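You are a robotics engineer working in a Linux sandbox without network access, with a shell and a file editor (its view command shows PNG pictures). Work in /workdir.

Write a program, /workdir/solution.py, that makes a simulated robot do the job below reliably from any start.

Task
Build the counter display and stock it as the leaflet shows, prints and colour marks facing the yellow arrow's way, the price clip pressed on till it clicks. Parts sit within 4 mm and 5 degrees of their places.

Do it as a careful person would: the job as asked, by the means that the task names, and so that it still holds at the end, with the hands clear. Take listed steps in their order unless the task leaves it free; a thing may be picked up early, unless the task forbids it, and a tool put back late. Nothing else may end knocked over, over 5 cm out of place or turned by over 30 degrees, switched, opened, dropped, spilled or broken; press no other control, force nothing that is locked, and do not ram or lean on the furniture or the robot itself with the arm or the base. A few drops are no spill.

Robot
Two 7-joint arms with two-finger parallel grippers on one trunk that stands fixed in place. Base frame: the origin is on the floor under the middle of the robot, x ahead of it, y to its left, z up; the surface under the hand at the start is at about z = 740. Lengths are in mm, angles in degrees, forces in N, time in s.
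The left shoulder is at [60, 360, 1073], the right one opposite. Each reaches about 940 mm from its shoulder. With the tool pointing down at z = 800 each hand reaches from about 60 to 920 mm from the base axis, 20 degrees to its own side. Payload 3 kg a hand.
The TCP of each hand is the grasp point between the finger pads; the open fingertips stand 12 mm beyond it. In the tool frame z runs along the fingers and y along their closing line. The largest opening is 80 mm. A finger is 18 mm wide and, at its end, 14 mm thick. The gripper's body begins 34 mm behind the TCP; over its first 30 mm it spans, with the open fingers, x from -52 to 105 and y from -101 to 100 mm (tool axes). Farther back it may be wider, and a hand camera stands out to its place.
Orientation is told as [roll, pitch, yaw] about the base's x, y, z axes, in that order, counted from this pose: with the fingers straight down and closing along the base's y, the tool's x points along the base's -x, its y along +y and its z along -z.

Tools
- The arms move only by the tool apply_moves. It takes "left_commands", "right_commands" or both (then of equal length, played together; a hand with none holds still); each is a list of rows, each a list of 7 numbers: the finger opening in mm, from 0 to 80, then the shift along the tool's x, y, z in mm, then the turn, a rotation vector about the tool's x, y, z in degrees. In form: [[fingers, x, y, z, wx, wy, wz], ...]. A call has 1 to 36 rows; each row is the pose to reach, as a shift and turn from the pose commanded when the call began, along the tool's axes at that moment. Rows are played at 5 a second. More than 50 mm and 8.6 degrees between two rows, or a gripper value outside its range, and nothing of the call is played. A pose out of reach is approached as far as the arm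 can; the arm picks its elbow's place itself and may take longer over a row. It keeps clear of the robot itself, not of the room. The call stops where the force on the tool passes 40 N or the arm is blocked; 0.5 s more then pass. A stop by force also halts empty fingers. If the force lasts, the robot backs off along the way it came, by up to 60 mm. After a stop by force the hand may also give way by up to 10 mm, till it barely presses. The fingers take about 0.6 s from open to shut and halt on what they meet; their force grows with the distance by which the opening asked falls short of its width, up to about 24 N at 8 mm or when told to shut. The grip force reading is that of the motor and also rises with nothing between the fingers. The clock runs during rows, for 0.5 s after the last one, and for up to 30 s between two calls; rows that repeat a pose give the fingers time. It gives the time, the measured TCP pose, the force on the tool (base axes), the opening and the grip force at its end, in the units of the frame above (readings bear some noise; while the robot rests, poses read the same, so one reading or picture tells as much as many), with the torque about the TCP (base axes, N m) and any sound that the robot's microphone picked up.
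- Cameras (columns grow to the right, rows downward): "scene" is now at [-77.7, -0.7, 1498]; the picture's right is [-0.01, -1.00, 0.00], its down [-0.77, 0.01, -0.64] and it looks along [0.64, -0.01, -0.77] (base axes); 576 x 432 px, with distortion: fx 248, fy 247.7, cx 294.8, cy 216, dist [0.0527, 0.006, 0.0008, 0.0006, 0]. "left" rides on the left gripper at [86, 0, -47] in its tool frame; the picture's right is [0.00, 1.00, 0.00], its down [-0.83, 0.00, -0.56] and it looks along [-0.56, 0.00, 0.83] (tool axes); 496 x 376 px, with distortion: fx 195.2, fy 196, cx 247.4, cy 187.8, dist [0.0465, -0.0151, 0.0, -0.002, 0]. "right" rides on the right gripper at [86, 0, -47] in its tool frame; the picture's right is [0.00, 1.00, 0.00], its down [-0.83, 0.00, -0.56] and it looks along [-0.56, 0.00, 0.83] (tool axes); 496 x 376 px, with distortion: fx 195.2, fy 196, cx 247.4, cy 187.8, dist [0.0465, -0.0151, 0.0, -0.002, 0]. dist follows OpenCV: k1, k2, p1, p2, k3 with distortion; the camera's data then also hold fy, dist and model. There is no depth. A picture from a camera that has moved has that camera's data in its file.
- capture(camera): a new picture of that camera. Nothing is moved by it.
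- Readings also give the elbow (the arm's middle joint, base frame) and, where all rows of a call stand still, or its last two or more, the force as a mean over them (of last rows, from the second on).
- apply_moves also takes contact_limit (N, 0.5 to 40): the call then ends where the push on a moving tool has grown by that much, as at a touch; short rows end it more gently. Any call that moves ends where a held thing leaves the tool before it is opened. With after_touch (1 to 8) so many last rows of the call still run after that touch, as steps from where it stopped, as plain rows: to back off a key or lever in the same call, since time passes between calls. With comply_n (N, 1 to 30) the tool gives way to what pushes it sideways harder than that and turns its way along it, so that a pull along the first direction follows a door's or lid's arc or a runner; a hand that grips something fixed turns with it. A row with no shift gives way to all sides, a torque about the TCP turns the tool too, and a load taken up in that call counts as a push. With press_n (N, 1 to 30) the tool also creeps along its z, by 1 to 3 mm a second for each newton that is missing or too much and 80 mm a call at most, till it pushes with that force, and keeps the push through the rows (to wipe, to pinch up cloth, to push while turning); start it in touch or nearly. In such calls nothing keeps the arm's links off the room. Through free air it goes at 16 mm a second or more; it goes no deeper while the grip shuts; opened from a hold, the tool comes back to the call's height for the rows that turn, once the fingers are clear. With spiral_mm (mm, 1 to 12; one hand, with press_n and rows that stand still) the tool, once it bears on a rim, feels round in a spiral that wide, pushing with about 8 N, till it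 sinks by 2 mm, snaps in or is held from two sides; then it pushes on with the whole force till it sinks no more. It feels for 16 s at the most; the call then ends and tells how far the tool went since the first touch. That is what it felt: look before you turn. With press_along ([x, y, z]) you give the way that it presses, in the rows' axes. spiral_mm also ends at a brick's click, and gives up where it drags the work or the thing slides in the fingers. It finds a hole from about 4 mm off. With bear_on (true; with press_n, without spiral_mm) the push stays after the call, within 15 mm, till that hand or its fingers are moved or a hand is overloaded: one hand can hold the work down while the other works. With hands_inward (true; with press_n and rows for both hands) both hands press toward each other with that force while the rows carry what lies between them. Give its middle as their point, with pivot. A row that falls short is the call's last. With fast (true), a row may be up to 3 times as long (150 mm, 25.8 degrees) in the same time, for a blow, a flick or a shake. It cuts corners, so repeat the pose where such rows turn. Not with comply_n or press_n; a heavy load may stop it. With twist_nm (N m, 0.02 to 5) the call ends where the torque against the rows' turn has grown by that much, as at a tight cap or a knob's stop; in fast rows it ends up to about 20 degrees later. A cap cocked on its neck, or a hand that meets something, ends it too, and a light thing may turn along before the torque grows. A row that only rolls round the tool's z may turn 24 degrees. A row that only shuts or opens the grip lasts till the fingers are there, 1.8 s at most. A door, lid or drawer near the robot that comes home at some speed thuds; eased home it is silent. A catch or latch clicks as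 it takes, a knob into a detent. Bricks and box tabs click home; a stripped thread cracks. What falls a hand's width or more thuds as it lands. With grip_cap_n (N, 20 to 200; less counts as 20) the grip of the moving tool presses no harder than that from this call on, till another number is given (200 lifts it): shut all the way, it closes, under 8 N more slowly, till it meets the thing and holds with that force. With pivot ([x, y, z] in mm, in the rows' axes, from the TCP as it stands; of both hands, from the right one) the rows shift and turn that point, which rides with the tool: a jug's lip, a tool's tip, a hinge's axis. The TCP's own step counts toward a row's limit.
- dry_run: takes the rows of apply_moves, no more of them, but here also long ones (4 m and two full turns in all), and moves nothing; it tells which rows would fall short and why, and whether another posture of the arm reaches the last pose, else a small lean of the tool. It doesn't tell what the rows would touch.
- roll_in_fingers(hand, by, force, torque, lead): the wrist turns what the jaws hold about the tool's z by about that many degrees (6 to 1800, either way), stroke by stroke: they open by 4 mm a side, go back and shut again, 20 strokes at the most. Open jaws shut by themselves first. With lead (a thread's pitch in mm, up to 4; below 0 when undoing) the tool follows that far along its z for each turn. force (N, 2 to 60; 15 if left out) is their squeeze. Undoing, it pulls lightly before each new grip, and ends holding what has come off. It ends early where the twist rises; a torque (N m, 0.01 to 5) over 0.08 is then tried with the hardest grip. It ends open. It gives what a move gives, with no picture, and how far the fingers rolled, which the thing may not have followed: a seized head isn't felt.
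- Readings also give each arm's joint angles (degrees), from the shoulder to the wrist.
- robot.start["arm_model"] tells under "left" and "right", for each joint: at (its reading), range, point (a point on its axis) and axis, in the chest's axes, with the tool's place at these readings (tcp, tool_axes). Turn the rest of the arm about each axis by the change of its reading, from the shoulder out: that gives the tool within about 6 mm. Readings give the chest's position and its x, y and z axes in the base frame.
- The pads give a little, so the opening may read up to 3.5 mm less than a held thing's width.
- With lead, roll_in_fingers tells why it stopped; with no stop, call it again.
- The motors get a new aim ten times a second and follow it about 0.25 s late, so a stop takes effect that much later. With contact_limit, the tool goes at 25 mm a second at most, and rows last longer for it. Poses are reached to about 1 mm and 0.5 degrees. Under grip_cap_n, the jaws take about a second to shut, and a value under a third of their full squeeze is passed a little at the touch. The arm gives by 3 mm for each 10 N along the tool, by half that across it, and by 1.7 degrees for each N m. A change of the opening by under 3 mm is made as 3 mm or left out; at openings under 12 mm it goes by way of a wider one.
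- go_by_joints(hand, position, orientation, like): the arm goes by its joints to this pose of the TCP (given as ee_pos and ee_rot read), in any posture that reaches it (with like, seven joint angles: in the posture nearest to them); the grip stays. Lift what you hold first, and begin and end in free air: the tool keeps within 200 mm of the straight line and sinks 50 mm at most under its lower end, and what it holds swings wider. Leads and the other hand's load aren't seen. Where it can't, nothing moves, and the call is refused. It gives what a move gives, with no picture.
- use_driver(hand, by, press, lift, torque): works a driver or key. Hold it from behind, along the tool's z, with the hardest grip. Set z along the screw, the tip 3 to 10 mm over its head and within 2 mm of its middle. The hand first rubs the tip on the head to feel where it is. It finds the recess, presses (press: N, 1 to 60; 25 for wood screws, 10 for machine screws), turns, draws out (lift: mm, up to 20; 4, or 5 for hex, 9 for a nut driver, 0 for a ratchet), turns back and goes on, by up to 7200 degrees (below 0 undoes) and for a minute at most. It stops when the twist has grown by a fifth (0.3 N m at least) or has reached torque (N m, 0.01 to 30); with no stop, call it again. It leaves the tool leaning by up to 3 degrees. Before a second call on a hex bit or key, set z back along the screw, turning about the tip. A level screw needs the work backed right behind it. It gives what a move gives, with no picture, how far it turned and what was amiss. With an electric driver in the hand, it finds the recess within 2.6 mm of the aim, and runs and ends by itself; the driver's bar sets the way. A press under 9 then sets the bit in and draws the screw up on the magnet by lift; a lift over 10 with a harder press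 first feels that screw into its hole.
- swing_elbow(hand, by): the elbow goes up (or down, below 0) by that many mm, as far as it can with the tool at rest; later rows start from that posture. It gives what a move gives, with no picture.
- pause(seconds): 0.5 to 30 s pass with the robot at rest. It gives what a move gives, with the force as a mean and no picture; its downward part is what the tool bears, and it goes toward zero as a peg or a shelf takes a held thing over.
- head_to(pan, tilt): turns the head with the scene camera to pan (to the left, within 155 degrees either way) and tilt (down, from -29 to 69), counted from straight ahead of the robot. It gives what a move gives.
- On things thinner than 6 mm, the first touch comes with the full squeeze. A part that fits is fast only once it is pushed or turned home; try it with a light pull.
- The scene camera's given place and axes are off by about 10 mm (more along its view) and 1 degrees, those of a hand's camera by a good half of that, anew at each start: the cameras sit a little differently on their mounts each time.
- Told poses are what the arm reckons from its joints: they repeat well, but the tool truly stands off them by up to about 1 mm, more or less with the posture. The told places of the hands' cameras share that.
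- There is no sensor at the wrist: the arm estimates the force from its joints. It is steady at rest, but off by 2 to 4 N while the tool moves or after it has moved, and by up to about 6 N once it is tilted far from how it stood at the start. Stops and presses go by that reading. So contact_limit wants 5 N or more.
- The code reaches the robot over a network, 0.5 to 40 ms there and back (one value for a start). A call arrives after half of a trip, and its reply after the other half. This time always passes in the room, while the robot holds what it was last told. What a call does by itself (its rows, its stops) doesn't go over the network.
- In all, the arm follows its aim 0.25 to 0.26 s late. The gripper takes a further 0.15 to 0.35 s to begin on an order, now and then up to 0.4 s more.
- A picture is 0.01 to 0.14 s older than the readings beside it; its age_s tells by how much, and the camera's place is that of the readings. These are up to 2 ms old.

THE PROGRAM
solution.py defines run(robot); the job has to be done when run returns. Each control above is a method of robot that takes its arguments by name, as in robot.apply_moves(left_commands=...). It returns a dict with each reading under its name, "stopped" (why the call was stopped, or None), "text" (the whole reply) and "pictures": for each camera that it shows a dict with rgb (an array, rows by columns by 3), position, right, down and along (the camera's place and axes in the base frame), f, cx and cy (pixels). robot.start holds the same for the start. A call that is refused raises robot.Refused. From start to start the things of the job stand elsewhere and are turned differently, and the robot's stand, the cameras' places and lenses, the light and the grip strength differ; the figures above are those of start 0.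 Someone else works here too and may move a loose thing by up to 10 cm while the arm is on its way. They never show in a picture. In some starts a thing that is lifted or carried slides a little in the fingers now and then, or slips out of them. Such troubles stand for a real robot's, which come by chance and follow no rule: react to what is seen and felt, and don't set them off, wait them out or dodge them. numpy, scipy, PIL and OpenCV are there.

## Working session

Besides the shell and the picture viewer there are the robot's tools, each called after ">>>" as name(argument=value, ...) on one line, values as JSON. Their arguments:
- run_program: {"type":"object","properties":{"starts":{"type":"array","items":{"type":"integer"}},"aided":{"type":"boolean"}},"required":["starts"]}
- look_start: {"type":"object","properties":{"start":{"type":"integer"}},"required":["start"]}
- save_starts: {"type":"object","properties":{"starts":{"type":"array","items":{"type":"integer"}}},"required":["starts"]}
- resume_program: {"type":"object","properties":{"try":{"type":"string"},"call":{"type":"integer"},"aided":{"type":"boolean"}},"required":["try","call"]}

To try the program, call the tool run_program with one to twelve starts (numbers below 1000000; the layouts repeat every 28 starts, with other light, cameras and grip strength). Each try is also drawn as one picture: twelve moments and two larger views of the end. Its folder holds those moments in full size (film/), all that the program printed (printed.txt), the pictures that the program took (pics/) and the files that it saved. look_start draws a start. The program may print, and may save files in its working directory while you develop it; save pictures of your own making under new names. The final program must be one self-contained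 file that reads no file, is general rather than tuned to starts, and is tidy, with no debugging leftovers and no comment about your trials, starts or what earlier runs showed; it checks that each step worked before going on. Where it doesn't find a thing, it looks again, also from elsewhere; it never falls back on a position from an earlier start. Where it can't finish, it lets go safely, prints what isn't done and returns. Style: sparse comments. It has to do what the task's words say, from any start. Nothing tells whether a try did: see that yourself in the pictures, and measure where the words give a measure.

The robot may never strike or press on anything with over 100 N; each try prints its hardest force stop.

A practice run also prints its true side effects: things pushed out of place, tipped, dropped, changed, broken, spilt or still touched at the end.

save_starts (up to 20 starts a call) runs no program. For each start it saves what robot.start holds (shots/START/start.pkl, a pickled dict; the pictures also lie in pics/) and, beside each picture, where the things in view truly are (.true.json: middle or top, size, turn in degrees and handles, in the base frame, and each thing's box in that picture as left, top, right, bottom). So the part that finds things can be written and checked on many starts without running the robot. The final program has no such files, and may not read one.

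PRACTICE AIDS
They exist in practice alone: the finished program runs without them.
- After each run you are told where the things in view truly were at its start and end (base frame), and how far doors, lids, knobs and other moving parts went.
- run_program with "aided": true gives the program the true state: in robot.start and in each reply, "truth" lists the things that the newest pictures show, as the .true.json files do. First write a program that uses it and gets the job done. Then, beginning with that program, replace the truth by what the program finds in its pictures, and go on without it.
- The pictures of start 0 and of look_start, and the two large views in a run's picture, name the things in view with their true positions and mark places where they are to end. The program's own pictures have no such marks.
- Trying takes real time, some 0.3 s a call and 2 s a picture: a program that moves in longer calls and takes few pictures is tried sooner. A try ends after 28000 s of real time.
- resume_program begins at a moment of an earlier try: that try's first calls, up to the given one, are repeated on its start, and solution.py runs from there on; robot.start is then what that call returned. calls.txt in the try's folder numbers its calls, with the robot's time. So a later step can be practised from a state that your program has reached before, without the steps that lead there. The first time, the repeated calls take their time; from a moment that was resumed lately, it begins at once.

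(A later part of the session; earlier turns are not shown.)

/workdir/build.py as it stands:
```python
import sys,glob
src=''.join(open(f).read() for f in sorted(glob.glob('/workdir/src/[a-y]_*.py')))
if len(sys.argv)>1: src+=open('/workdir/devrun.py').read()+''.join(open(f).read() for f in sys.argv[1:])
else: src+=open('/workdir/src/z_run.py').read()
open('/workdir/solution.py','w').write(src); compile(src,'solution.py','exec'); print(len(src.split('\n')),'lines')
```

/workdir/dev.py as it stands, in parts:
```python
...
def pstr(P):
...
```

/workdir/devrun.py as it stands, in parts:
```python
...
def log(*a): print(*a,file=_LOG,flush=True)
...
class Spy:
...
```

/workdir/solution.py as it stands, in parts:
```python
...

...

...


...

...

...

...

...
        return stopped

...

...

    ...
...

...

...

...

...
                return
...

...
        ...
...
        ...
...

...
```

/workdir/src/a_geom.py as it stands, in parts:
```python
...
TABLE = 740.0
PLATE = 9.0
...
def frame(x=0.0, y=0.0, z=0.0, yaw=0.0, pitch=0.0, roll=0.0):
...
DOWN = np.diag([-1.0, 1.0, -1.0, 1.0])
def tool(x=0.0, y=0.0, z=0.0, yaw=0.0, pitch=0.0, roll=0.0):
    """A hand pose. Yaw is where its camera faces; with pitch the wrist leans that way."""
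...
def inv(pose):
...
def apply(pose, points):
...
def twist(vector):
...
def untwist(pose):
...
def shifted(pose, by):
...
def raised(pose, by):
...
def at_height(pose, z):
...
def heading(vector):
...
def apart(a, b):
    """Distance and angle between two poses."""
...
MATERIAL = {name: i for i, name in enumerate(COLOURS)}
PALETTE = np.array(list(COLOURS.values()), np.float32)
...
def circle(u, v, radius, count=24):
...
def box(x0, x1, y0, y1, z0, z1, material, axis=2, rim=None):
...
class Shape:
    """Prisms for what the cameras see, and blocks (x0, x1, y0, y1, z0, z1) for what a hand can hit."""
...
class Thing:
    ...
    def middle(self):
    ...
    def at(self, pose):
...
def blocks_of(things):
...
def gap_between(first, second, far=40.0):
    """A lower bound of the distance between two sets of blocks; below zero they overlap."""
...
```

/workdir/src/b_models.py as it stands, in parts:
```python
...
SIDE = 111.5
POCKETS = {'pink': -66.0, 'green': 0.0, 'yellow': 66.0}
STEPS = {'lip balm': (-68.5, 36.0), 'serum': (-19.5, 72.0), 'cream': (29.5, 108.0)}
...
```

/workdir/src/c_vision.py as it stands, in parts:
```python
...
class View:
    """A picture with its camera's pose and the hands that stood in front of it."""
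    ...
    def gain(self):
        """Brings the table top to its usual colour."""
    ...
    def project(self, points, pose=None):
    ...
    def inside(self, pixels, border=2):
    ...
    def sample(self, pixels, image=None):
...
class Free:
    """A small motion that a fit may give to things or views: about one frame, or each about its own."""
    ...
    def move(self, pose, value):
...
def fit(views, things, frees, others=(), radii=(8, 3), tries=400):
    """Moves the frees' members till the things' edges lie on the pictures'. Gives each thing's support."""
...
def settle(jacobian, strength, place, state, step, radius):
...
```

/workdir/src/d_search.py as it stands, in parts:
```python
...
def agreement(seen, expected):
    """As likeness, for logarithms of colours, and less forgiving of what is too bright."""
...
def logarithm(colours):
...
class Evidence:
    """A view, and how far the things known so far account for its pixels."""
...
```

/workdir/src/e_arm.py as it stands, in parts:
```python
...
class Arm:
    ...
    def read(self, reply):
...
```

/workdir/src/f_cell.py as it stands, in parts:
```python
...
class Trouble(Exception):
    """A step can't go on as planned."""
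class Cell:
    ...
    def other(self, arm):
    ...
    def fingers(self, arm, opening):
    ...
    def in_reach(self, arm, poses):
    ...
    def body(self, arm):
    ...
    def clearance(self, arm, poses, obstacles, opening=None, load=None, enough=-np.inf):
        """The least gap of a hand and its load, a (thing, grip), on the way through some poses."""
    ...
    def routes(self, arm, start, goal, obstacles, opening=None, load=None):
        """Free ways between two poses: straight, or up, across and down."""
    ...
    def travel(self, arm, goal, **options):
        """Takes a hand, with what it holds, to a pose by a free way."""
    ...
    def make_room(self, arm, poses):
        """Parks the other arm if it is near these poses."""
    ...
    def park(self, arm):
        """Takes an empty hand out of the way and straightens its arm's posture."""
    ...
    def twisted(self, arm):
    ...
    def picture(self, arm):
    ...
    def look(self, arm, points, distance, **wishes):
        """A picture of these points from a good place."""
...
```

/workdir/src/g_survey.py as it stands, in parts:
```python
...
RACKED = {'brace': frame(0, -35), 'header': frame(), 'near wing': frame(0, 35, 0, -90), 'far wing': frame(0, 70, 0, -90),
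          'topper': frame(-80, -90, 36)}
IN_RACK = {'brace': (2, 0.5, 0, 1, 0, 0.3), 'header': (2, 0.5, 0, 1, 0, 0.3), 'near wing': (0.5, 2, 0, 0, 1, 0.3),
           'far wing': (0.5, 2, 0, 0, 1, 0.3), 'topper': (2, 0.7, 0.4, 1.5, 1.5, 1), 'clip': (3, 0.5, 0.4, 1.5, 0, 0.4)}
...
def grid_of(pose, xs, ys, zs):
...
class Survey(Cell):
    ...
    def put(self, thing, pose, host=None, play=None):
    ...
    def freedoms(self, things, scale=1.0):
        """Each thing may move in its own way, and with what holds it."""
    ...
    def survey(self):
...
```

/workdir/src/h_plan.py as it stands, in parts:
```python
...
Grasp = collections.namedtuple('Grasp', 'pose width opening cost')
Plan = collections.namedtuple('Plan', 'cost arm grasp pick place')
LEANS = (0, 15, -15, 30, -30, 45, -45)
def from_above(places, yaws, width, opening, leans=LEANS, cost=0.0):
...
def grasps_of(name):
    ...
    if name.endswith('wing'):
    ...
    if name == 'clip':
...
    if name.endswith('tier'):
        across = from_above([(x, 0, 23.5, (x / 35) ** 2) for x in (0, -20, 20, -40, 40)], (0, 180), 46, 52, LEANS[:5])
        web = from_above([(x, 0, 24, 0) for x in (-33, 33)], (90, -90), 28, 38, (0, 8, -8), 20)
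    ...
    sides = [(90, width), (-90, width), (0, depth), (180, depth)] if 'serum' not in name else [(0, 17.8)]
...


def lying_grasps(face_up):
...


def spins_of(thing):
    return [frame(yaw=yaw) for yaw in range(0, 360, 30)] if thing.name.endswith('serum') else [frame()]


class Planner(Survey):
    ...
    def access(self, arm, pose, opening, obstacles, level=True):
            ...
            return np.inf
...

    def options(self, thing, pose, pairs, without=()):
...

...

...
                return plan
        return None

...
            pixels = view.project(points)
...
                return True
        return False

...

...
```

```bash
cd /workdir; python - <<'E'
h=open('/workdir/src/h_plan.py').read()
h=h.replace("""        upright = from_above([(x, 0, -2, abs(x) / 12) for x in (0, -15, 15, -30, 30, -45, 45)], (0, 180), 9, 24)
        return upright
""","        return from_above([(x, 0, -2, abs(x) / 6) for x in (0, -12, 12, -24, 24)], (0, 180), 9, 26)\n")
h=h.replace("(x, 0, 22, (x / 35) ** 2)","(x, 0, 23.5, (x / 35) ** 2)")
i=h.index("    return [Grasp(tool(0, 0, height - 11"); j=h.index("def spins_of")
h=h[:i]+'''    ways = [(lean, deep, 0) for lean in (0, 9, -9, 18, -18, 30, -30) for deep in (11, 5)]
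    ways += [(lean, 11, back) for lean in (40, -40, 50, -50) for back in (0, 6)]
    return [Grasp(tool(0, 0, height - deep, yaw, lean) @ frame(0, 0, -back), size, size + 14,
                  (lean / 32) ** 2 + back / 6 + (11 - deep) / 4) for yaw, size in sides for lean, deep, back in ways]


def lying_grasps(face_up):
    """Ways to hold the price clip by its width: by its whole face, or by the lip on its back."""
    side, width = (frame(0, -9.3, -12, roll=90), 24) if face_up else (frame(0, 10.8, -7.5, roll=-90), 15)
    return [Grasp(side @ tool(x, 0, 0, yaw, lean), width, width + 8, (lean / 25) ** 2 + (46 - abs(x)) / 15)
            for x in (-46, 46, -36, 36) for yaw in (0, 180) for lean in LEANS[:5]]


'''+h[j:]
h=h.replace("        return strain + 3 / gap\n","        return strain + 3 / gap + max(0, -pose[1, 3] * arm.side - 50) / 150\n")
h+='''
    def feasible(self, thing, plan, hover=30):
        """Whether there is a free way for the whole of a plan, and the arm can follow it from where it is."""
        arm, grasp = plan.arm, plan.grasp
        pick, place = plan.pick @ grasp.pose, plan.place @ grasp.pose
        there = next(self.routes(arm, arm.aim, raised(pick, 50), self.obstacles(), grasp.opening), None)
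        onward = self.routes(arm, raised(pick, 10), raised(place, hover), self.obstacles(thing), grasp.width,
                             (thing, inv(grasp.pose)))
        return there and any(self.in_reach(arm, [*there, pick, *way, place]) for way in itertools.islice(onward, 2))

    def choose(self, thing, plans, hover=30):
        """The first plan that works out; a twisted arm is straightened for it."""
        for plan in plans[:8]:
            if self.twisted(plan.arm):
                self.park(plan.arm)
            if self.feasible(thing, plan, hover):
                log('  plan',thing.name,plan.arm.name,'%.1f'%plan.cost,pstr(plan.grasp.pose@DOWN),'of',len(plans))
                return plan
        return None

    def bare(self, place, radius=55):
        """Whether the first pictures showed nothing but table top around a place."""
        points = np.c_[np.vstack([circle(*place, radius, 12), circle(*place, radius / 2, 6)]), np.full(18, TABLE)]
        for view in self.overviews:
            pixels = view.project(points)
            fits = agreement(logarithm(view.sample(pixels[None])[0]), logarithm(PALETTE[MATERIAL['table']]))
            if view.inside(pixels).all() and np.percentile(fits, 15) > 0.45:
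                return True
        return False

    def free_spots(self, thing):
        """Places on the table with room for a hand around them, the nearest first."""
        obstacles = blocks_of([t for t in self.things if t is not thing])
        room = Shape([box(-1, 1, -1, 1, 0, 130, 'hand')])
        places = [np.array(p, float) for p in itertools.product(range(330, 760, 40), range(-640, 640, 40))]
        places.sort(key=lambda p: np.linalg.norm(p - thing.middle[:2]) + 0.7 * np.linalg.norm(p - self.base.middle[:2]))
        need = max(thing.shape.radius + 25, 70)
        for place in places:
            if gap_between(blocks_of([Thing('', room, frame(*place, TABLE))]), obstacles, 200) > need and self.bare(place):
                yield frame(*place, TABLE)

    def by_way_of(self, thing, goal, stops):
        """Plans that set a thing down upright at one of the stops, from where another grasp can take it to its goal."""
        pairs = self.pairs(thing)
        picks, places = self.options(thing, thing.pose, pairs), self.options(thing, goal, pairs)
        plans = []
        for count, stop in enumerate(stops):
            if not picks or (len(plans) > 6 and count > 16) or count > 120:
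                break
            best = sorted(picks, key=lambda n: picks[n][0] + pairs[n][1].cost)[:10]
            firsts = self.options(thing, stop, {n: pairs[n] for n in best})
            best = sorted(places, key=lambda n: places[n][0] + pairs[n][1].cost)[:14]
            seconds = self.options(thing, stop, {n: pairs[n] for n in best}) if firsts else {}
            onward = min((seconds[n][0] + places[n][0] + pairs[n][1].cost for n in seconds), default=None)
            if seconds:
                plans += [Plan(picks[n][0] + firsts[n][0] + pairs[n][1].cost + onward, *pairs[n], picks[n][1], firsts[n][1])
                          for n in firsts]
        return sorted(plans, key=lambda plan: plan.cost)
'''
open('/workdir/src/h_plan.py','w').write(h)
E
cat > src/i_hands.py <<'E'


# ---------------------------------------------------------------- picking up and putting in

Seat = collections.namedtuple('Seat', 'goal depth hosts play watched force', defaults=(True, 8))


class Moved(Trouble):
    """A thing is not where it was last seen."""


class Handler(Planner):
    """Picks things up and sets them down, looking before and after."""

    def nearby(self, thing, views):
        """What holds a thing or stands close to it, as far as these views show it."""
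        return [t for t in self.things if t is not thing and t.name != 'leaflet'
                and np.linalg.norm(t.middle - thing.middle) < t.shape.radius + thing.shape.radius + 30
                and any(view.inside(view.project(t.corners)).mean() > 0.3 for view in views)]

    def recheck(self, thing, views):
        """Brings a thing's pose up to date; it has to be about where it was."""
        before = thing.pose
        evidence = [Evidence(view, [t for t in self.things if t is not thing]) for view in views]
        things = [thing] + [t for t in self.nearby(thing, views) if thing.host in (t, t.host) and thing.host]
        support, count = fit(views, things, self.freedoms(things), self.things, (6, 3))[thing]
        gained, area = sum(e.gain(thing) for e in evidence)
        log('  recheck',thing.name,'%.2f %d share %.2f'%(support,count,gained/(area+20)),untwist(inv(before)@thing.pose))
        if support < 0.25 or apart(before, thing.pose)[0] > 9:
            raise Moved(f'the {thing.name} is not where it was')

    def lower(self, arm, pose, slow, limit):
        """Goes down to a pose, gently within some spans of height above it. Gives the height left."""
        heights, height = [], arm.aim[2, 3] - pose[2, 3]
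        while height > 0:
            gentle = any(low < height < high + 3 for low, high in slow)
            height = max(0, height - (1.2 if gentle else 4.5))
            heights.append(height)
        self.check(arm, self.move(arm, *(raised(pose, h) for h in heights), rest=0, contact_limit=limit))
        return arm.pose[2, 3] - pose[2, 3]

    def check(self, arm, stopped):
        if arm.held and arm.opening < max(1.2, arm.width - 6):
            raise Moved(f'the {arm.held.name} has left the fingers')
        return stopped

    def grip(self, thing, arm, grasp, pick):
        spin = inv(thing.pose) @ pick
        self.make_room(arm, [pick @ grasp.pose, raised(pick @ grasp.pose, 50)])
        self.fingers(arm, grasp.opening)
        self.travel(arm, raised(pick @ grasp.pose, 50), rest=2)
        self.recheck(thing, [self.picture(arm)])
        thing.pose = thing.pose @ spin
        pose = thing.pose @ grasp.pose
        self.move(arm, raised(pose, 27), rest=0)
        if self.lower(arm, pose, [(10, 24)], 8) > 2.5:
            self.move(arm, raised(pose, 50))
            raise Moved(f'the fingers met something on their way to the {thing.name}')
        self.close_on(thing, arm, grasp)

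    def close_on(self, thing, arm, grasp):
        self.fingers(arm, 0)
        if abs(arm.opening - grasp.width + 0.5) > min(3.5, grasp.width / 2):
            self.fingers(arm, grasp.opening)
            self.move(arm, raised(arm.aim, 50))
            raise Moved(f'the fingers did not close on the {thing.name}')
        # The jaws centre and square what they hold.
        slip = untwist(inv(arm.pose) @ thing.pose @ grasp.pose) * [1, 0, 1, 0, 1, 0]
        arm.held, arm.grip, arm.width = thing, twist(slip) @ inv(grasp.pose), grasp.width
        thing.host = None
        arm.settle(arm.pose)

    def let_go(self, arm, opening):
        arm.held = None
        self.fingers(arm, opening)
        self.move(arm, raised(arm.aim, 22), step=12, rest=0, contact_limit=12)
        self.move(arm, raised(arm.aim, 28), rest=2)

    def watch(self, arm, thing, final):
        """Brings the other hand's camera to where it sees the foot of a thing from the side."""
        low, high = thing.shape.low, thing.shape.high
        points = grid_of(thing.pose, *np.c_[low, (low + high) / 2, high][:2], [low[2], low[2] + 20])
        keep_off = [arm.hand(final, 80), arm.hand(raised(final, 70), 80), thing.at(final @ arm.grip)]
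        return self.look(self.other(arm), points, 180 + 0.25 * thing.shape.radius, azimuth=heading(arm.pose[:, 1]),
                         dip=42, either=True, extra=self.body(arm), keep_off=keep_off)

    def sight(self, arm, hosts, views):
        """Finds how a thing lies in the fingers and how its hosts stand. Gives how far it has slid."""
        thing, before = arm.held, arm.held.pose
        hosts = [t for t in hosts if t in self.things]
        others = [Free([view], [0.8, 0.8, 0.8, 0.1, 0.1, 0.1]) for view in views if view.camera != arm.name]
        held = Free([thing], [3, 0.4, 3, 0.6, 4, 0.6], arm.pose)
        supports = fit(views, [thing, *hosts], [held, *self.freedoms(hosts), *others], self.things, (9, 4, 2.5))
        arm.grip = inv(arm.pose) @ thing.pose
        log('  sight',thing.name,held.value,held.spread,' '.join('%s %.2f/%d'%(t.name,*r) for t,r in supports.items()),[f.value for f in others])
        return np.linalg.norm(thing.corners - thing.at(before).corners, axis=1).max()

    def insert(self, arm, grasp, seat, spin):
        thing = arm.held

        def hand(lift, offset=(0, 0)):
            return raised(seat.goal() @ frame(*offset) @ spin, lift) @ inv(arm.grip)

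        self.make_room(arm, [hand(0), hand(seat.depth + 12)])
        self.travel(arm, hand(seat.depth + 12), rest=2)
        for offset in ((0, 0), (0, 0), (0, 1.3), (0, -1.3), (1.3, 0), (-1.3, 0)):
            self.check(arm, None)
            views = [self.watch(arm, thing, hand(0))] if seat.watched else []
            self.sight(arm, seat.hosts, views + [self.picture(arm)])
            self.move(arm, hand(seat.depth + 9, offset), rest=0)
            left = self.lower(arm, hand(-2, offset), [(seat.depth - 3, seat.depth + 3), (0, 3)], seat.force) - 2
            log('  lowered',thing.name,'left %.1f'%left,untwist(inv(seat.goal()@spin)@thing.pose))
            if left < 2.5:
                self.put(thing, raised(thing.pose, -left), self.base, seat.play)
                self.let_go(arm, grasp.opening)
                return
            self.move(arm, hand(seat.depth + 12), step=20, rest=2)
        raise Trouble(f'the {thing.name} does not go in')

    def set_down(self, arm, grasp, place):
        thing = arm.held
        self.make_room(arm, [place @ inv(arm.grip)])
        self.travel(arm, raised(place, 20) @ inv(arm.grip), rest=2)
        self.check(arm, None)
        self.sight(arm, [], [self.picture(arm)])
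        self.move(arm, raised(place, 12) @ inv(arm.grip), rest=0)
        left = self.lower(arm, raised(place, -4) @ inv(arm.grip), [(0, 7)], 6) - 4
        log('  set down',thing.name,'left %.1f'%left)
        self.put(thing, place)
        self.let_go(arm, grasp.opening)

    def lift(self, arm):
        self.check(arm, self.move(arm, raised(arm.aim, 14), step=4, rest=0, contact_limit=20))
E
cat > src/j_job.py <<'E'


# ---------------------------------------------------------------- the job

class Job(Handler):
    def __init__(self, robot):
        super().__init__(robot)
        self.wings = [self.part['near wing'], self.part['far wing']]
        self.header, self.brace = self.part['header'], self.part['brace']

    def spanning(self, y, entry, rest):
        """The pose of a part that joins the wings: it meets them at one height and comes to rest at another."""
        left, right = sorted((apply(wing.pose, [0, y, entry]) for wing in self.wings),
                             key=lambda point: point @ self.base.pose[:3, 0])
        return frame(*(left + right)[:2] / 2, TABLE + 3 + rest, heading(right - left))

    def steps(self):
        """The parts in the leaflet's order, each with its seat."""
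        base, wings, card = self.base, self.wings, (1, 0.7, 1, 1.5, 0.4, 0.3)
        yield self.clip, Seat(lambda: base.pose @ frame(0, -108.6, 39), 21, [base], (2, 0.4, 1.5, 2, 1, 0.3), force=32)
        for wing, side in zip(wings, (-1, 1)):
            yield wing, Seat(lambda s=side: base.pose @ frame(s * SIDE, 11.9, 3), 33, [base], (0.6, 0.8, 0.7, 0.3, 1.5, 0.3))
        yield self.brace, Seat(lambda: self.spanning(82.5, 89, 40), 49, [base, *wings], card)
        for kind, (y, z) in STEPS.items():
            yield self.part[f'{kind} tier'], Seat(lambda y=y, z=z: self.spanning(y, z + 26, z), 26, [base, *wings],
                                                  (1.5, 1, 0.7, 0.7, 0.3, 0.4))
        for kind, (colour, x) in itertools.product(('cream', 'serum', 'lip balm'), POCKETS.items()):
            tier = self.part[f'{kind} tier']
            yield self.part[f'{colour} {kind}'], Seat(lambda t=tier, x=x: t.pose @ frame(x, 0, 3), 23, [base, *self.tiers],
                                                      (0.8, 0.8, 1.5, 2, 2, 2), False)
        yield self.header, Seat(lambda: self.spanning(63.5, 200, 146), 54, [base, *wings], card)
        yield self.part['topper'], Seat(lambda: self.header.pose @ frame(75, 0, 99), 26, [base, self.header],
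                                        (1.5, 0.7, 1.5, 2, 2, 1.5))

    def slide_header(self, thing, goal):
        """The header stands in the hand's way in the rack; it can slide along its slot."""
        header, start = self.header, self.header.pose
        home = self.rack.pose @ RACKED['header']
        options = []
        for x in (-100, 100, -80, 80):
            header.pose = home @ frame(x)
            after = self.plans(thing, goal)
            header.pose = start
            for plan in self.plans(header, home @ frame(x)) if after else []:
                way = [pose @ plan.grasp.pose for pose in (plan.pick, plan.place)]
                if self.clearance(plan.arm, way, self.obstacles(header), plan.grasp.opening) > 2:
                    options.append(plan._replace(cost=plan.cost + after[0].cost))
        plan = self.choose(header, sorted(options, key=lambda plan: plan.cost), 10)
        if not plan:
            return False
        arm = plan.arm
        self.make_room(arm, [plan.place @ plan.grasp.pose])
        self.grip(header, arm, plan.grasp, plan.pick)
        far = apply(inv(self.rack.pose), plan.place[:3, 3])[0] - apply(inv(self.rack.pose), header.pose[:3, 3])[0]
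        end = shifted(arm.aim, far * self.rack.pose[:3, 0])
        self.move(arm, raised(arm.aim, 2), raised(end, 2), end, step=12, rest=0, contact_limit=15)
        self.put(header, at_height(header.pose, TABLE + PLATE), self.rack, IN_RACK['header'])
        self.let_go(arm, plan.grasp.opening)
        return True

    def move_aside(self, thing, goal):
        """Sets a thing down where it can be gripped as its goal needs."""
        if thing in self.tiers:
            stops = [self.tray.pose @ frame(0, y, 0, yaw) for y in (66, 90, 120) for yaw in (0, 180)]
        else:
            stops = (spot @ frame(yaw=yaw) for spot in self.free_spots(thing) for yaw in range(0, 360, 45))
        plan = self.choose(thing, self.by_way_of(thing, goal, stops))
        if not plan:
            return False
        self.grip(thing, plan.arm, plan.grasp, plan.pick)
        self.lift(plan.arm)
        self.set_down(plan.arm, plan.grasp, plan.place)
        return True

    def install(self, thing, seat):
        for _ in range(3):
            goal = seat.goal()
            plans = [plan for plan in self.plans(thing, goal) if plan.cost < 15]
            plan = self.choose(thing, plans, seat.depth + 12)
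            if plan:
                self.grip(thing, plan.arm, plan.grasp, plan.pick)
                self.lift(plan.arm)
                self.insert(plan.arm, plan.grasp, seat, inv(goal) @ plan.place)
                return
            if not (self.slide_header(thing, goal) if thing in (self.clip, self.brace) else self.move_aside(thing, goal)):
                break
        raise Trouble(f'there is no way to take the {thing.name}')
E
cat > x3.py <<'E'
import os,traceback
def save_state(J,tag):
    st=dict(n=J.robot.n,np=J.robot.np,things=[(t.name,t.pose,t.host and t.host.name,t.play) for t in J.things],arms=[(a.mount,a.camera,a.asked,a.aim,a.moves) for a in J.arms],
            over=[(v.image,v.pose) for v in J.overviews])
    _pk.dump(st,open('state_%s.pkl'%tag,'wb'))
def load_state(J,path):
    st=_pk.load(open(path,'rb'))
    for n,p,h,pl in st['things']: J.put(J.part[n],p,h and J.part[h],pl)
    for a,s in zip(J.arms,st['arms']): a.mount,a.camera,a.asked,a.aim,a.moves=s
    J.robot.n=st['n']; J.overviews=[]
    for a,(im,p) in zip(J.arms,st['over']):
        v=View(J.robot.start['pictures'][a.name],a.name,np.eye(4),[]); v.image,v.pose=im,p; J.overviews.append(v)
def run(robot):
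    J=Job(Spy(robot))
    if RESUME: load_state(J,'/workdir/runs/%s/state_%d.pkl'%RESUME)
    else: J.survey()
    for i,(thing,seat) in enumerate(J.steps()):
        if RESUME and i<RESUME[1]: continue
        if i>STOP: break
        save_state(J,i); log('== step',i,thing.name,'call',J.robot.n)
        try: J.install(thing,seat)
        except Exception: log(traceback.format_exc()[-900:]); break
E
cat > cfg.py <<'E'
RESUME=None; STOP=99
E
python build.py cfg.py x3.py
```

```text
1817 lines
```

>>> run_program(starts=[12])

```text
start 12: the program ran to its end; ended at 152 s after 112 calls; force stops 0; side effects: cd price is still touched; picture: runs/009_start12/film.png
truly, at the start (base frame, mm): display base middle [527.0, 39.0, 758.0], turned -91.0 degrees; stepped wing middle [499.0, 410.0, 849.0], turned -101.0 degrees; stepped wing middle [493.0, 376.0, 849.0], turned -101.0 degrees; back brace middle [480.0, 307.0, 777.0], turned -11.0 degrees; header card middle [486.0, 341.0, 799.0], turned -11.0 degrees; round topper middle [391.0, 267.0, 785.0], turned -11.0 degrees; lip balm tier middle [562.0, -260.0, 762.0], turned -90.0 degrees; lip balm carton middle [368.0, -260.0, 785.0], turned -90.0 degrees; lip balm carton middle [368.0, -148.0, 785.0], turned -90.0 degrees; lip balm carton middle [345.0, -434.0, 776.0], turned 162.0 degrees; serum tier middle [628.0, -260.0, 762.0], turned -90.0 degrees; serum bottle middle [368.0, -316.0, 788.0], turned -90.0 degrees; serum bottle middle [426.0, -293.0, 788.0], turned -90.0 degrees; serum bottle middle [415.0, -433.0, 779.0], turned -116.0 degrees; cream tier middle [496.0, -260.0, 762.0], turned -90.0 degrees; cream carton middle [476.0, -464.0, 753.0], turned -6.0 degrees
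truly, at the end (base frame, mm): display base middle [529.0, 37.0, 758.0], turned -93.0 degrees; stepped wing middle [500.0, 408.0, 849.0], turned -101.0 degrees; stepped wing middle [493.0, 374.0, 849.0], turned -101.0 degrees; back brace middle [479.0, 305.0, 777.0], turned -11.0 degrees; header card middle [388.0, 358.0, 799.0], turned -10.0 degrees; round topper middle [391.0, 266.0, 785.0], turned -11.0 degrees; lip balm tier middle [562.0, -260.0, 762.0], turned -90.0 degrees; lip balm carton middle [368.0, -260.0, 785.0], turned -90.0 degrees; lip balm carton middle [368.0, -148.0, 785.0], turned -90.0 degrees; lip balm carton middle [345.0, -434.0, 776.0], turned 162.0 degrees; serum tier middle [628.0, -260.0, 762.0], turned -90.0 degrees; serum bottle middle [368.0, -316.0, 788.0], turned -90.0 degrees; serum bottle middle [426.0, -293.0, 788.0], turned -90.0 degrees; serum bottle middle [415.0, -433.0, 779.0], turned -116.0 degrees; cream tier middle [496.0, -260.0, 762.0], turned -90.0 degrees; cream carton middle [476.0, -464.0, 753.0], turned -6.0 degrees
```

```bash
cd /workdir && ls && wc -l src/*.py && cat runs/009_start12/log.txt | tail -80
```

```text
ba.py
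base0.py
build.py
cal0.pkl
cfg.py
dev.py
devrun.py
meas.py
pics
runs
shots
solution.py
src
start0
t1.pkl
t1.py
t2.py
t3.py
t4.py
t5.py
t6.py
t7.py
tools.py
v
x1.py
x2.py
x3.py
  261 src/a_geom.py
  151 src/b_models.py
  251 src/c_vision.py
  156 src/d_search.py
  105 src/e_arm.py
  205 src/f_cell.py
  270 src/g_survey.py
  147 src/h_plan.py
  133 src/i_hands.py
   87 src/j_job.py
 1766 total
#58 apply l t89 n2 [329.3, 371.6, 863.4] [-10.7, 14.8, -1.0] w 22.3 F [0.1, -0.4, -2.0] {'contact_limit': 12} 
#59 apply l t90 n3 [328.4, 371.4, 891.1] [-10.7, 14.8, -1.0] w 22.3 F [0.4, -0.1, -1.9]  
#60 dry every row is in reach
  plan clip left 1.1 (0.0 0.0 -2.0 | 0.0 0.0 0.0) of 12
#61 apply l t92 n2 [328.5, 371.4, 891.0] [-10.7, 14.9, -1.0] w 26.5 F [0.4, -0.2, -2.0]  
#62 dry every row is in reach
#63 apply l t96 n17 [524.5, 242.0, 824.9] [-10.4, 0.2, 0.4] w 26.5 F [0.3, -0.2, -0.6]  
#64 capture left -> p014
  recheck clip 0.59 133 share 0.56 [-0.8 -1.   0.2  0.1 -0.  -0.1]
#65 apply l t97 n1 [523.3, 241.5, 802.8] [-11.0, 0.1, 0.5] w 26.5 F [-0.2, 0.7, -0.3]  
#66 apply l t101 n17 [523.8, 241.3, 775.8] [-10.9, 0.1, 0.4] w 26.5 F [-0.3, 0.1, -0.2] {'contact_limit': 8} 
#67 apply l t102 n2 [523.7, 241.1, 775.8] [-10.5, 0.1, 0.4] w 10.1 F [-0.5, -0.1, -0.2]  
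#68 apply l t104 n4 [523.3, 241.5, 789.3] [-10.5, 0.1, 0.4] w 10.1 F [-1.4, 0.5, -1.2] {'contact_limit': 20} 
#69 dry every row is in reach
#70 apply l t108 n20 [417.8, 41.7, 809.7] [-91.6, 0.0, 0.0] w 10.1 F [-0.7, 0.2, 0.1]  
#71 dry every row is in reach
#72 apply r t111 n11 [455.3, -99.2, 934.4] [105.1, -26.1, -0.2] w 80.0 F [0.7, -0.6, 0.6]  
#73 capture right -> p015
#74 capture left -> p016
  sight clip [ 5.2 -0.5 -4.9 -0.2  2.8 -0.5] [0.3 0.1 0.3 0.5 0.2 0.1] clip 0.46/101 base 0.49/1291 [array([-0.7, -0.1, -2.2,  0.3, -0.1, -0. ])]
#75 apply l t112 n1 [419.5, 34.1, 803.3] [-91.6, -2.7, -0.3] w 10.1 F [-0.7, 1.5, -0.7]  
#76 apply l t116 n14 [419.9, 34.3, 776.0] [-91.5, -2.1, -0.1] w 10.1 F [-2.8, 2.3, 14.0] {'contact_limit': 32} 
  lowered clip left 3.9 [0.3 0.5 3.9 0.  0.6 0.3]
#77 apply l t117 n4 [419.1, 34.8, 799.2] [-92.0, -3.4, -0.1] w 10.1 F [0.5, 0.9, -1.4]  
#78 dry every row is in reach
#79 apply r t118 n4 [491.8, -86.3, 928.1] [120.1, -26.0, -0.2] w 80.0 F [0.4, -0.3, -0.4]  
#80 capture right -> p017
#81 capture left -> p018
  sight clip [ 0.3 -0.1 -0.1 -0.3  1.9 -0. ] [0.3 0.1 0.3 0.4 0.2 0.1] clip 0.40/116 base 0.47/1305 [array([-1.1, -0.3, -2.4,  0.3, -0. ,  0. ])]
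#82 apply l t120 n1 [419.3, 35.3, 802.6] [-92.5, -4.7, -0.5] w 10.1 F [0.3, 0.4, -1.5]  
#83 apply l t123 n14 [420.2, 35.1, 775.9] [-92.0, -3.9, -0.3] w 10.1 F [-0.8, 2.6, 13.5] {'contact_limit': 32} 
  lowered clip left 3.8 [0.1 0.6 3.9 0.1 0.8 0.2]
#84 apply l t124 n4 [419.0, 35.7, 798.9] [-92.1, -5.2, -0.5] w 10.1 F [-0.6, 0.3, -1.8]  
#85 dry every row is in reach
#86 apply r t126 n3 [492.0, -85.1, 928.2] [120.1, -26.0, -0.2] w 80.0 F [0.7, -0.8, -1.4]  
#87 capture right -> p019
#88 capture left -> p020
  sight clip [ 0.1  0.1  0.2 -0.1  1.5 -0. ] [0.3 0.1 0.3 0.4 0.2 0.1] clip 0.48/99 base 0.47/1307 [array([-1.2, -0.1, -2.4,  0.3, -0. ,  0. ])]
#89 apply l t127 n1 [421.9, 36.0, 802.2] [-92.6, -6.2, -0.4] w 10.1 F [-0.6, 0.4, -1.4]  
#90 apply l t129 n13 [422.6, 33.1, 796.0] [-92.7, -6.2, -0.1] w 10.1 F [0.8, 0.8, 2.3] {'contact_limit': 32} stopped in row 9 (left hand): the force on the tool changed by as much as was asked; the commanded pose now li
  lowered clip left 23.7 [ 2.1  2.6 23.7  0.4 -0.  -0.3]
#91 apply l t130 n3 [420.8, 35.7, 803.6] [-92.2, -6.2, -0.7] w 10.1 F [0.1, 0.0, -2.1]  
#92 dry every row is in reach
#93 apply r t132 n3 [493.8, -85.3, 932.9] [120.1, -26.0, -0.2] w 80.0 F [1.0, 0.7, -0.2]  
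#94 capture right -> p021
#95 capture left -> p022
  sight clip [ 2.  -0.1 -0.4 -0.   1.8  0.3] [0.4 0.1 0.3 0.4 0.2 0.1] clip 0.38/110 base 0.50/1211 [array([-1.3, -0.3, -2.3,  0.2, -0.1,  0.1])]
#96 apply l t133 n1 [419.2, 33.4, 802.6] [-92.2, -7.7, -0.6] w 10.1 F [-0.6, 0.4, -1.1]  
#97 apply l t136 n14 [419.6, 32.8, 775.9] [-92.5, -7.5, -0.1] w 10.1 F [-1.3, 0.5, 13.1] {'contact_limit': 32} 
  lowered clip left 3.7 [ 1.  -0.9  3.8  0.4  0.5 -0.2]
#98 apply l t138 n4 [419.5, 34.9, 799.7] [-92.4, -8.5, -1.0] w 10.1 F [-0.3, 0.4, -1.8]  
#99 dry every row is in reach
#100 apply r t139 n3 [492.2, -82.9, 929.1] [120.1, -26.0, -0.2] w 80.0 F [0.9, -0.3, -0.6]  
#101 capture right -> p023
#102 capture left -> p024
  sight clip [-1.1  0.1  1.2  0.1  0.5 -0.4] [0.4 0.1 0.3 0.5 0.2 0.1] clip 0.42/94 base 0.47/1308 [array([-1. , -0.4, -2.7,  0.3,  0. , -0. ])]
#103 apply l t140 n1 [420.5, 32.9, 803.0] [-92.5, -8.4, -0.5] w 10.1 F [0.1, 0.7, -1.7]  
#104 apply l t143 n13 [420.7, 32.5, 775.9] [-92.9, -7.9, 0.2] w 10.1 F [-3.4, 1.9, 10.2] {'contact_limit': 32} 
  lowered clip left 2.7 [1.7 0.5 2.8 0.6 0.5 0.1]
#105 apply l t145 n4 [420.3, 35.1, 801.4] [-93.3, -9.0, -0.7] w 10.1 F [0.0, -0.9, -1.5]  
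#106 dry every row is in reach
#107 apply r t146 n3 [493.4, -84.9, 929.0] [120.1, -26.0, -0.2] w 80.0 F [0.7, 0.0, -0.7]  
#108 capture right -> p025
#109 capture left -> p026
  sight clip [-1.1  0.1 -0.1 -0.5  1.   0.2] [0.4 0.1 0.3 0.4 0.2 0.1] clip 0.45/105 base 0.47/1295 [array([-1. , -0.2, -2.1,  0.3,  0. ,  0. ])]
#110 apply l t147 n1 [420.7, 37.4, 803.0] [-93.3, -9.5, -0.7] w 10.1 F [-0.1, -0.3, -1.3]  
#111 apply l t150 n14 [421.1, 38.0, 775.7] [-93.2, -9.0, -1.0] w 10.1 F [-2.2, 1.6, 10.8] {'contact_limit': 32} 
  lowered clip left 2.8 [-1.5  0.4  2.9 -0.1  0.5  0.2]
#112 apply l t152 n4 [419.5, 36.8, 801.4] [-93.7, -9.7, -1.1] w 10.1 F [-1.1, 0.7, -1.1]  
Traceback (most recent call last):
  File "solution.py", line 1815, in run
    try: J.install(thing,seat)
         ~~~~~~~~~^^^^^^^^^^^^
  File "solution.py", line 1762, in install
    self.insert(plan.arm, plan.grasp, seat, inv(goal) @ plan.place)
    ~~~~~~~~~~~^^^^^^^^^^^^^^^^^^^^^^^^^^^^^^^^^^^^^^^^^^^^^^^^^^^^
  File "solution.py", line 1664, in insert
    raise Trouble(f'the {thing.name} does not go in')
<run_path>.Trouble: the clip does not go in
```

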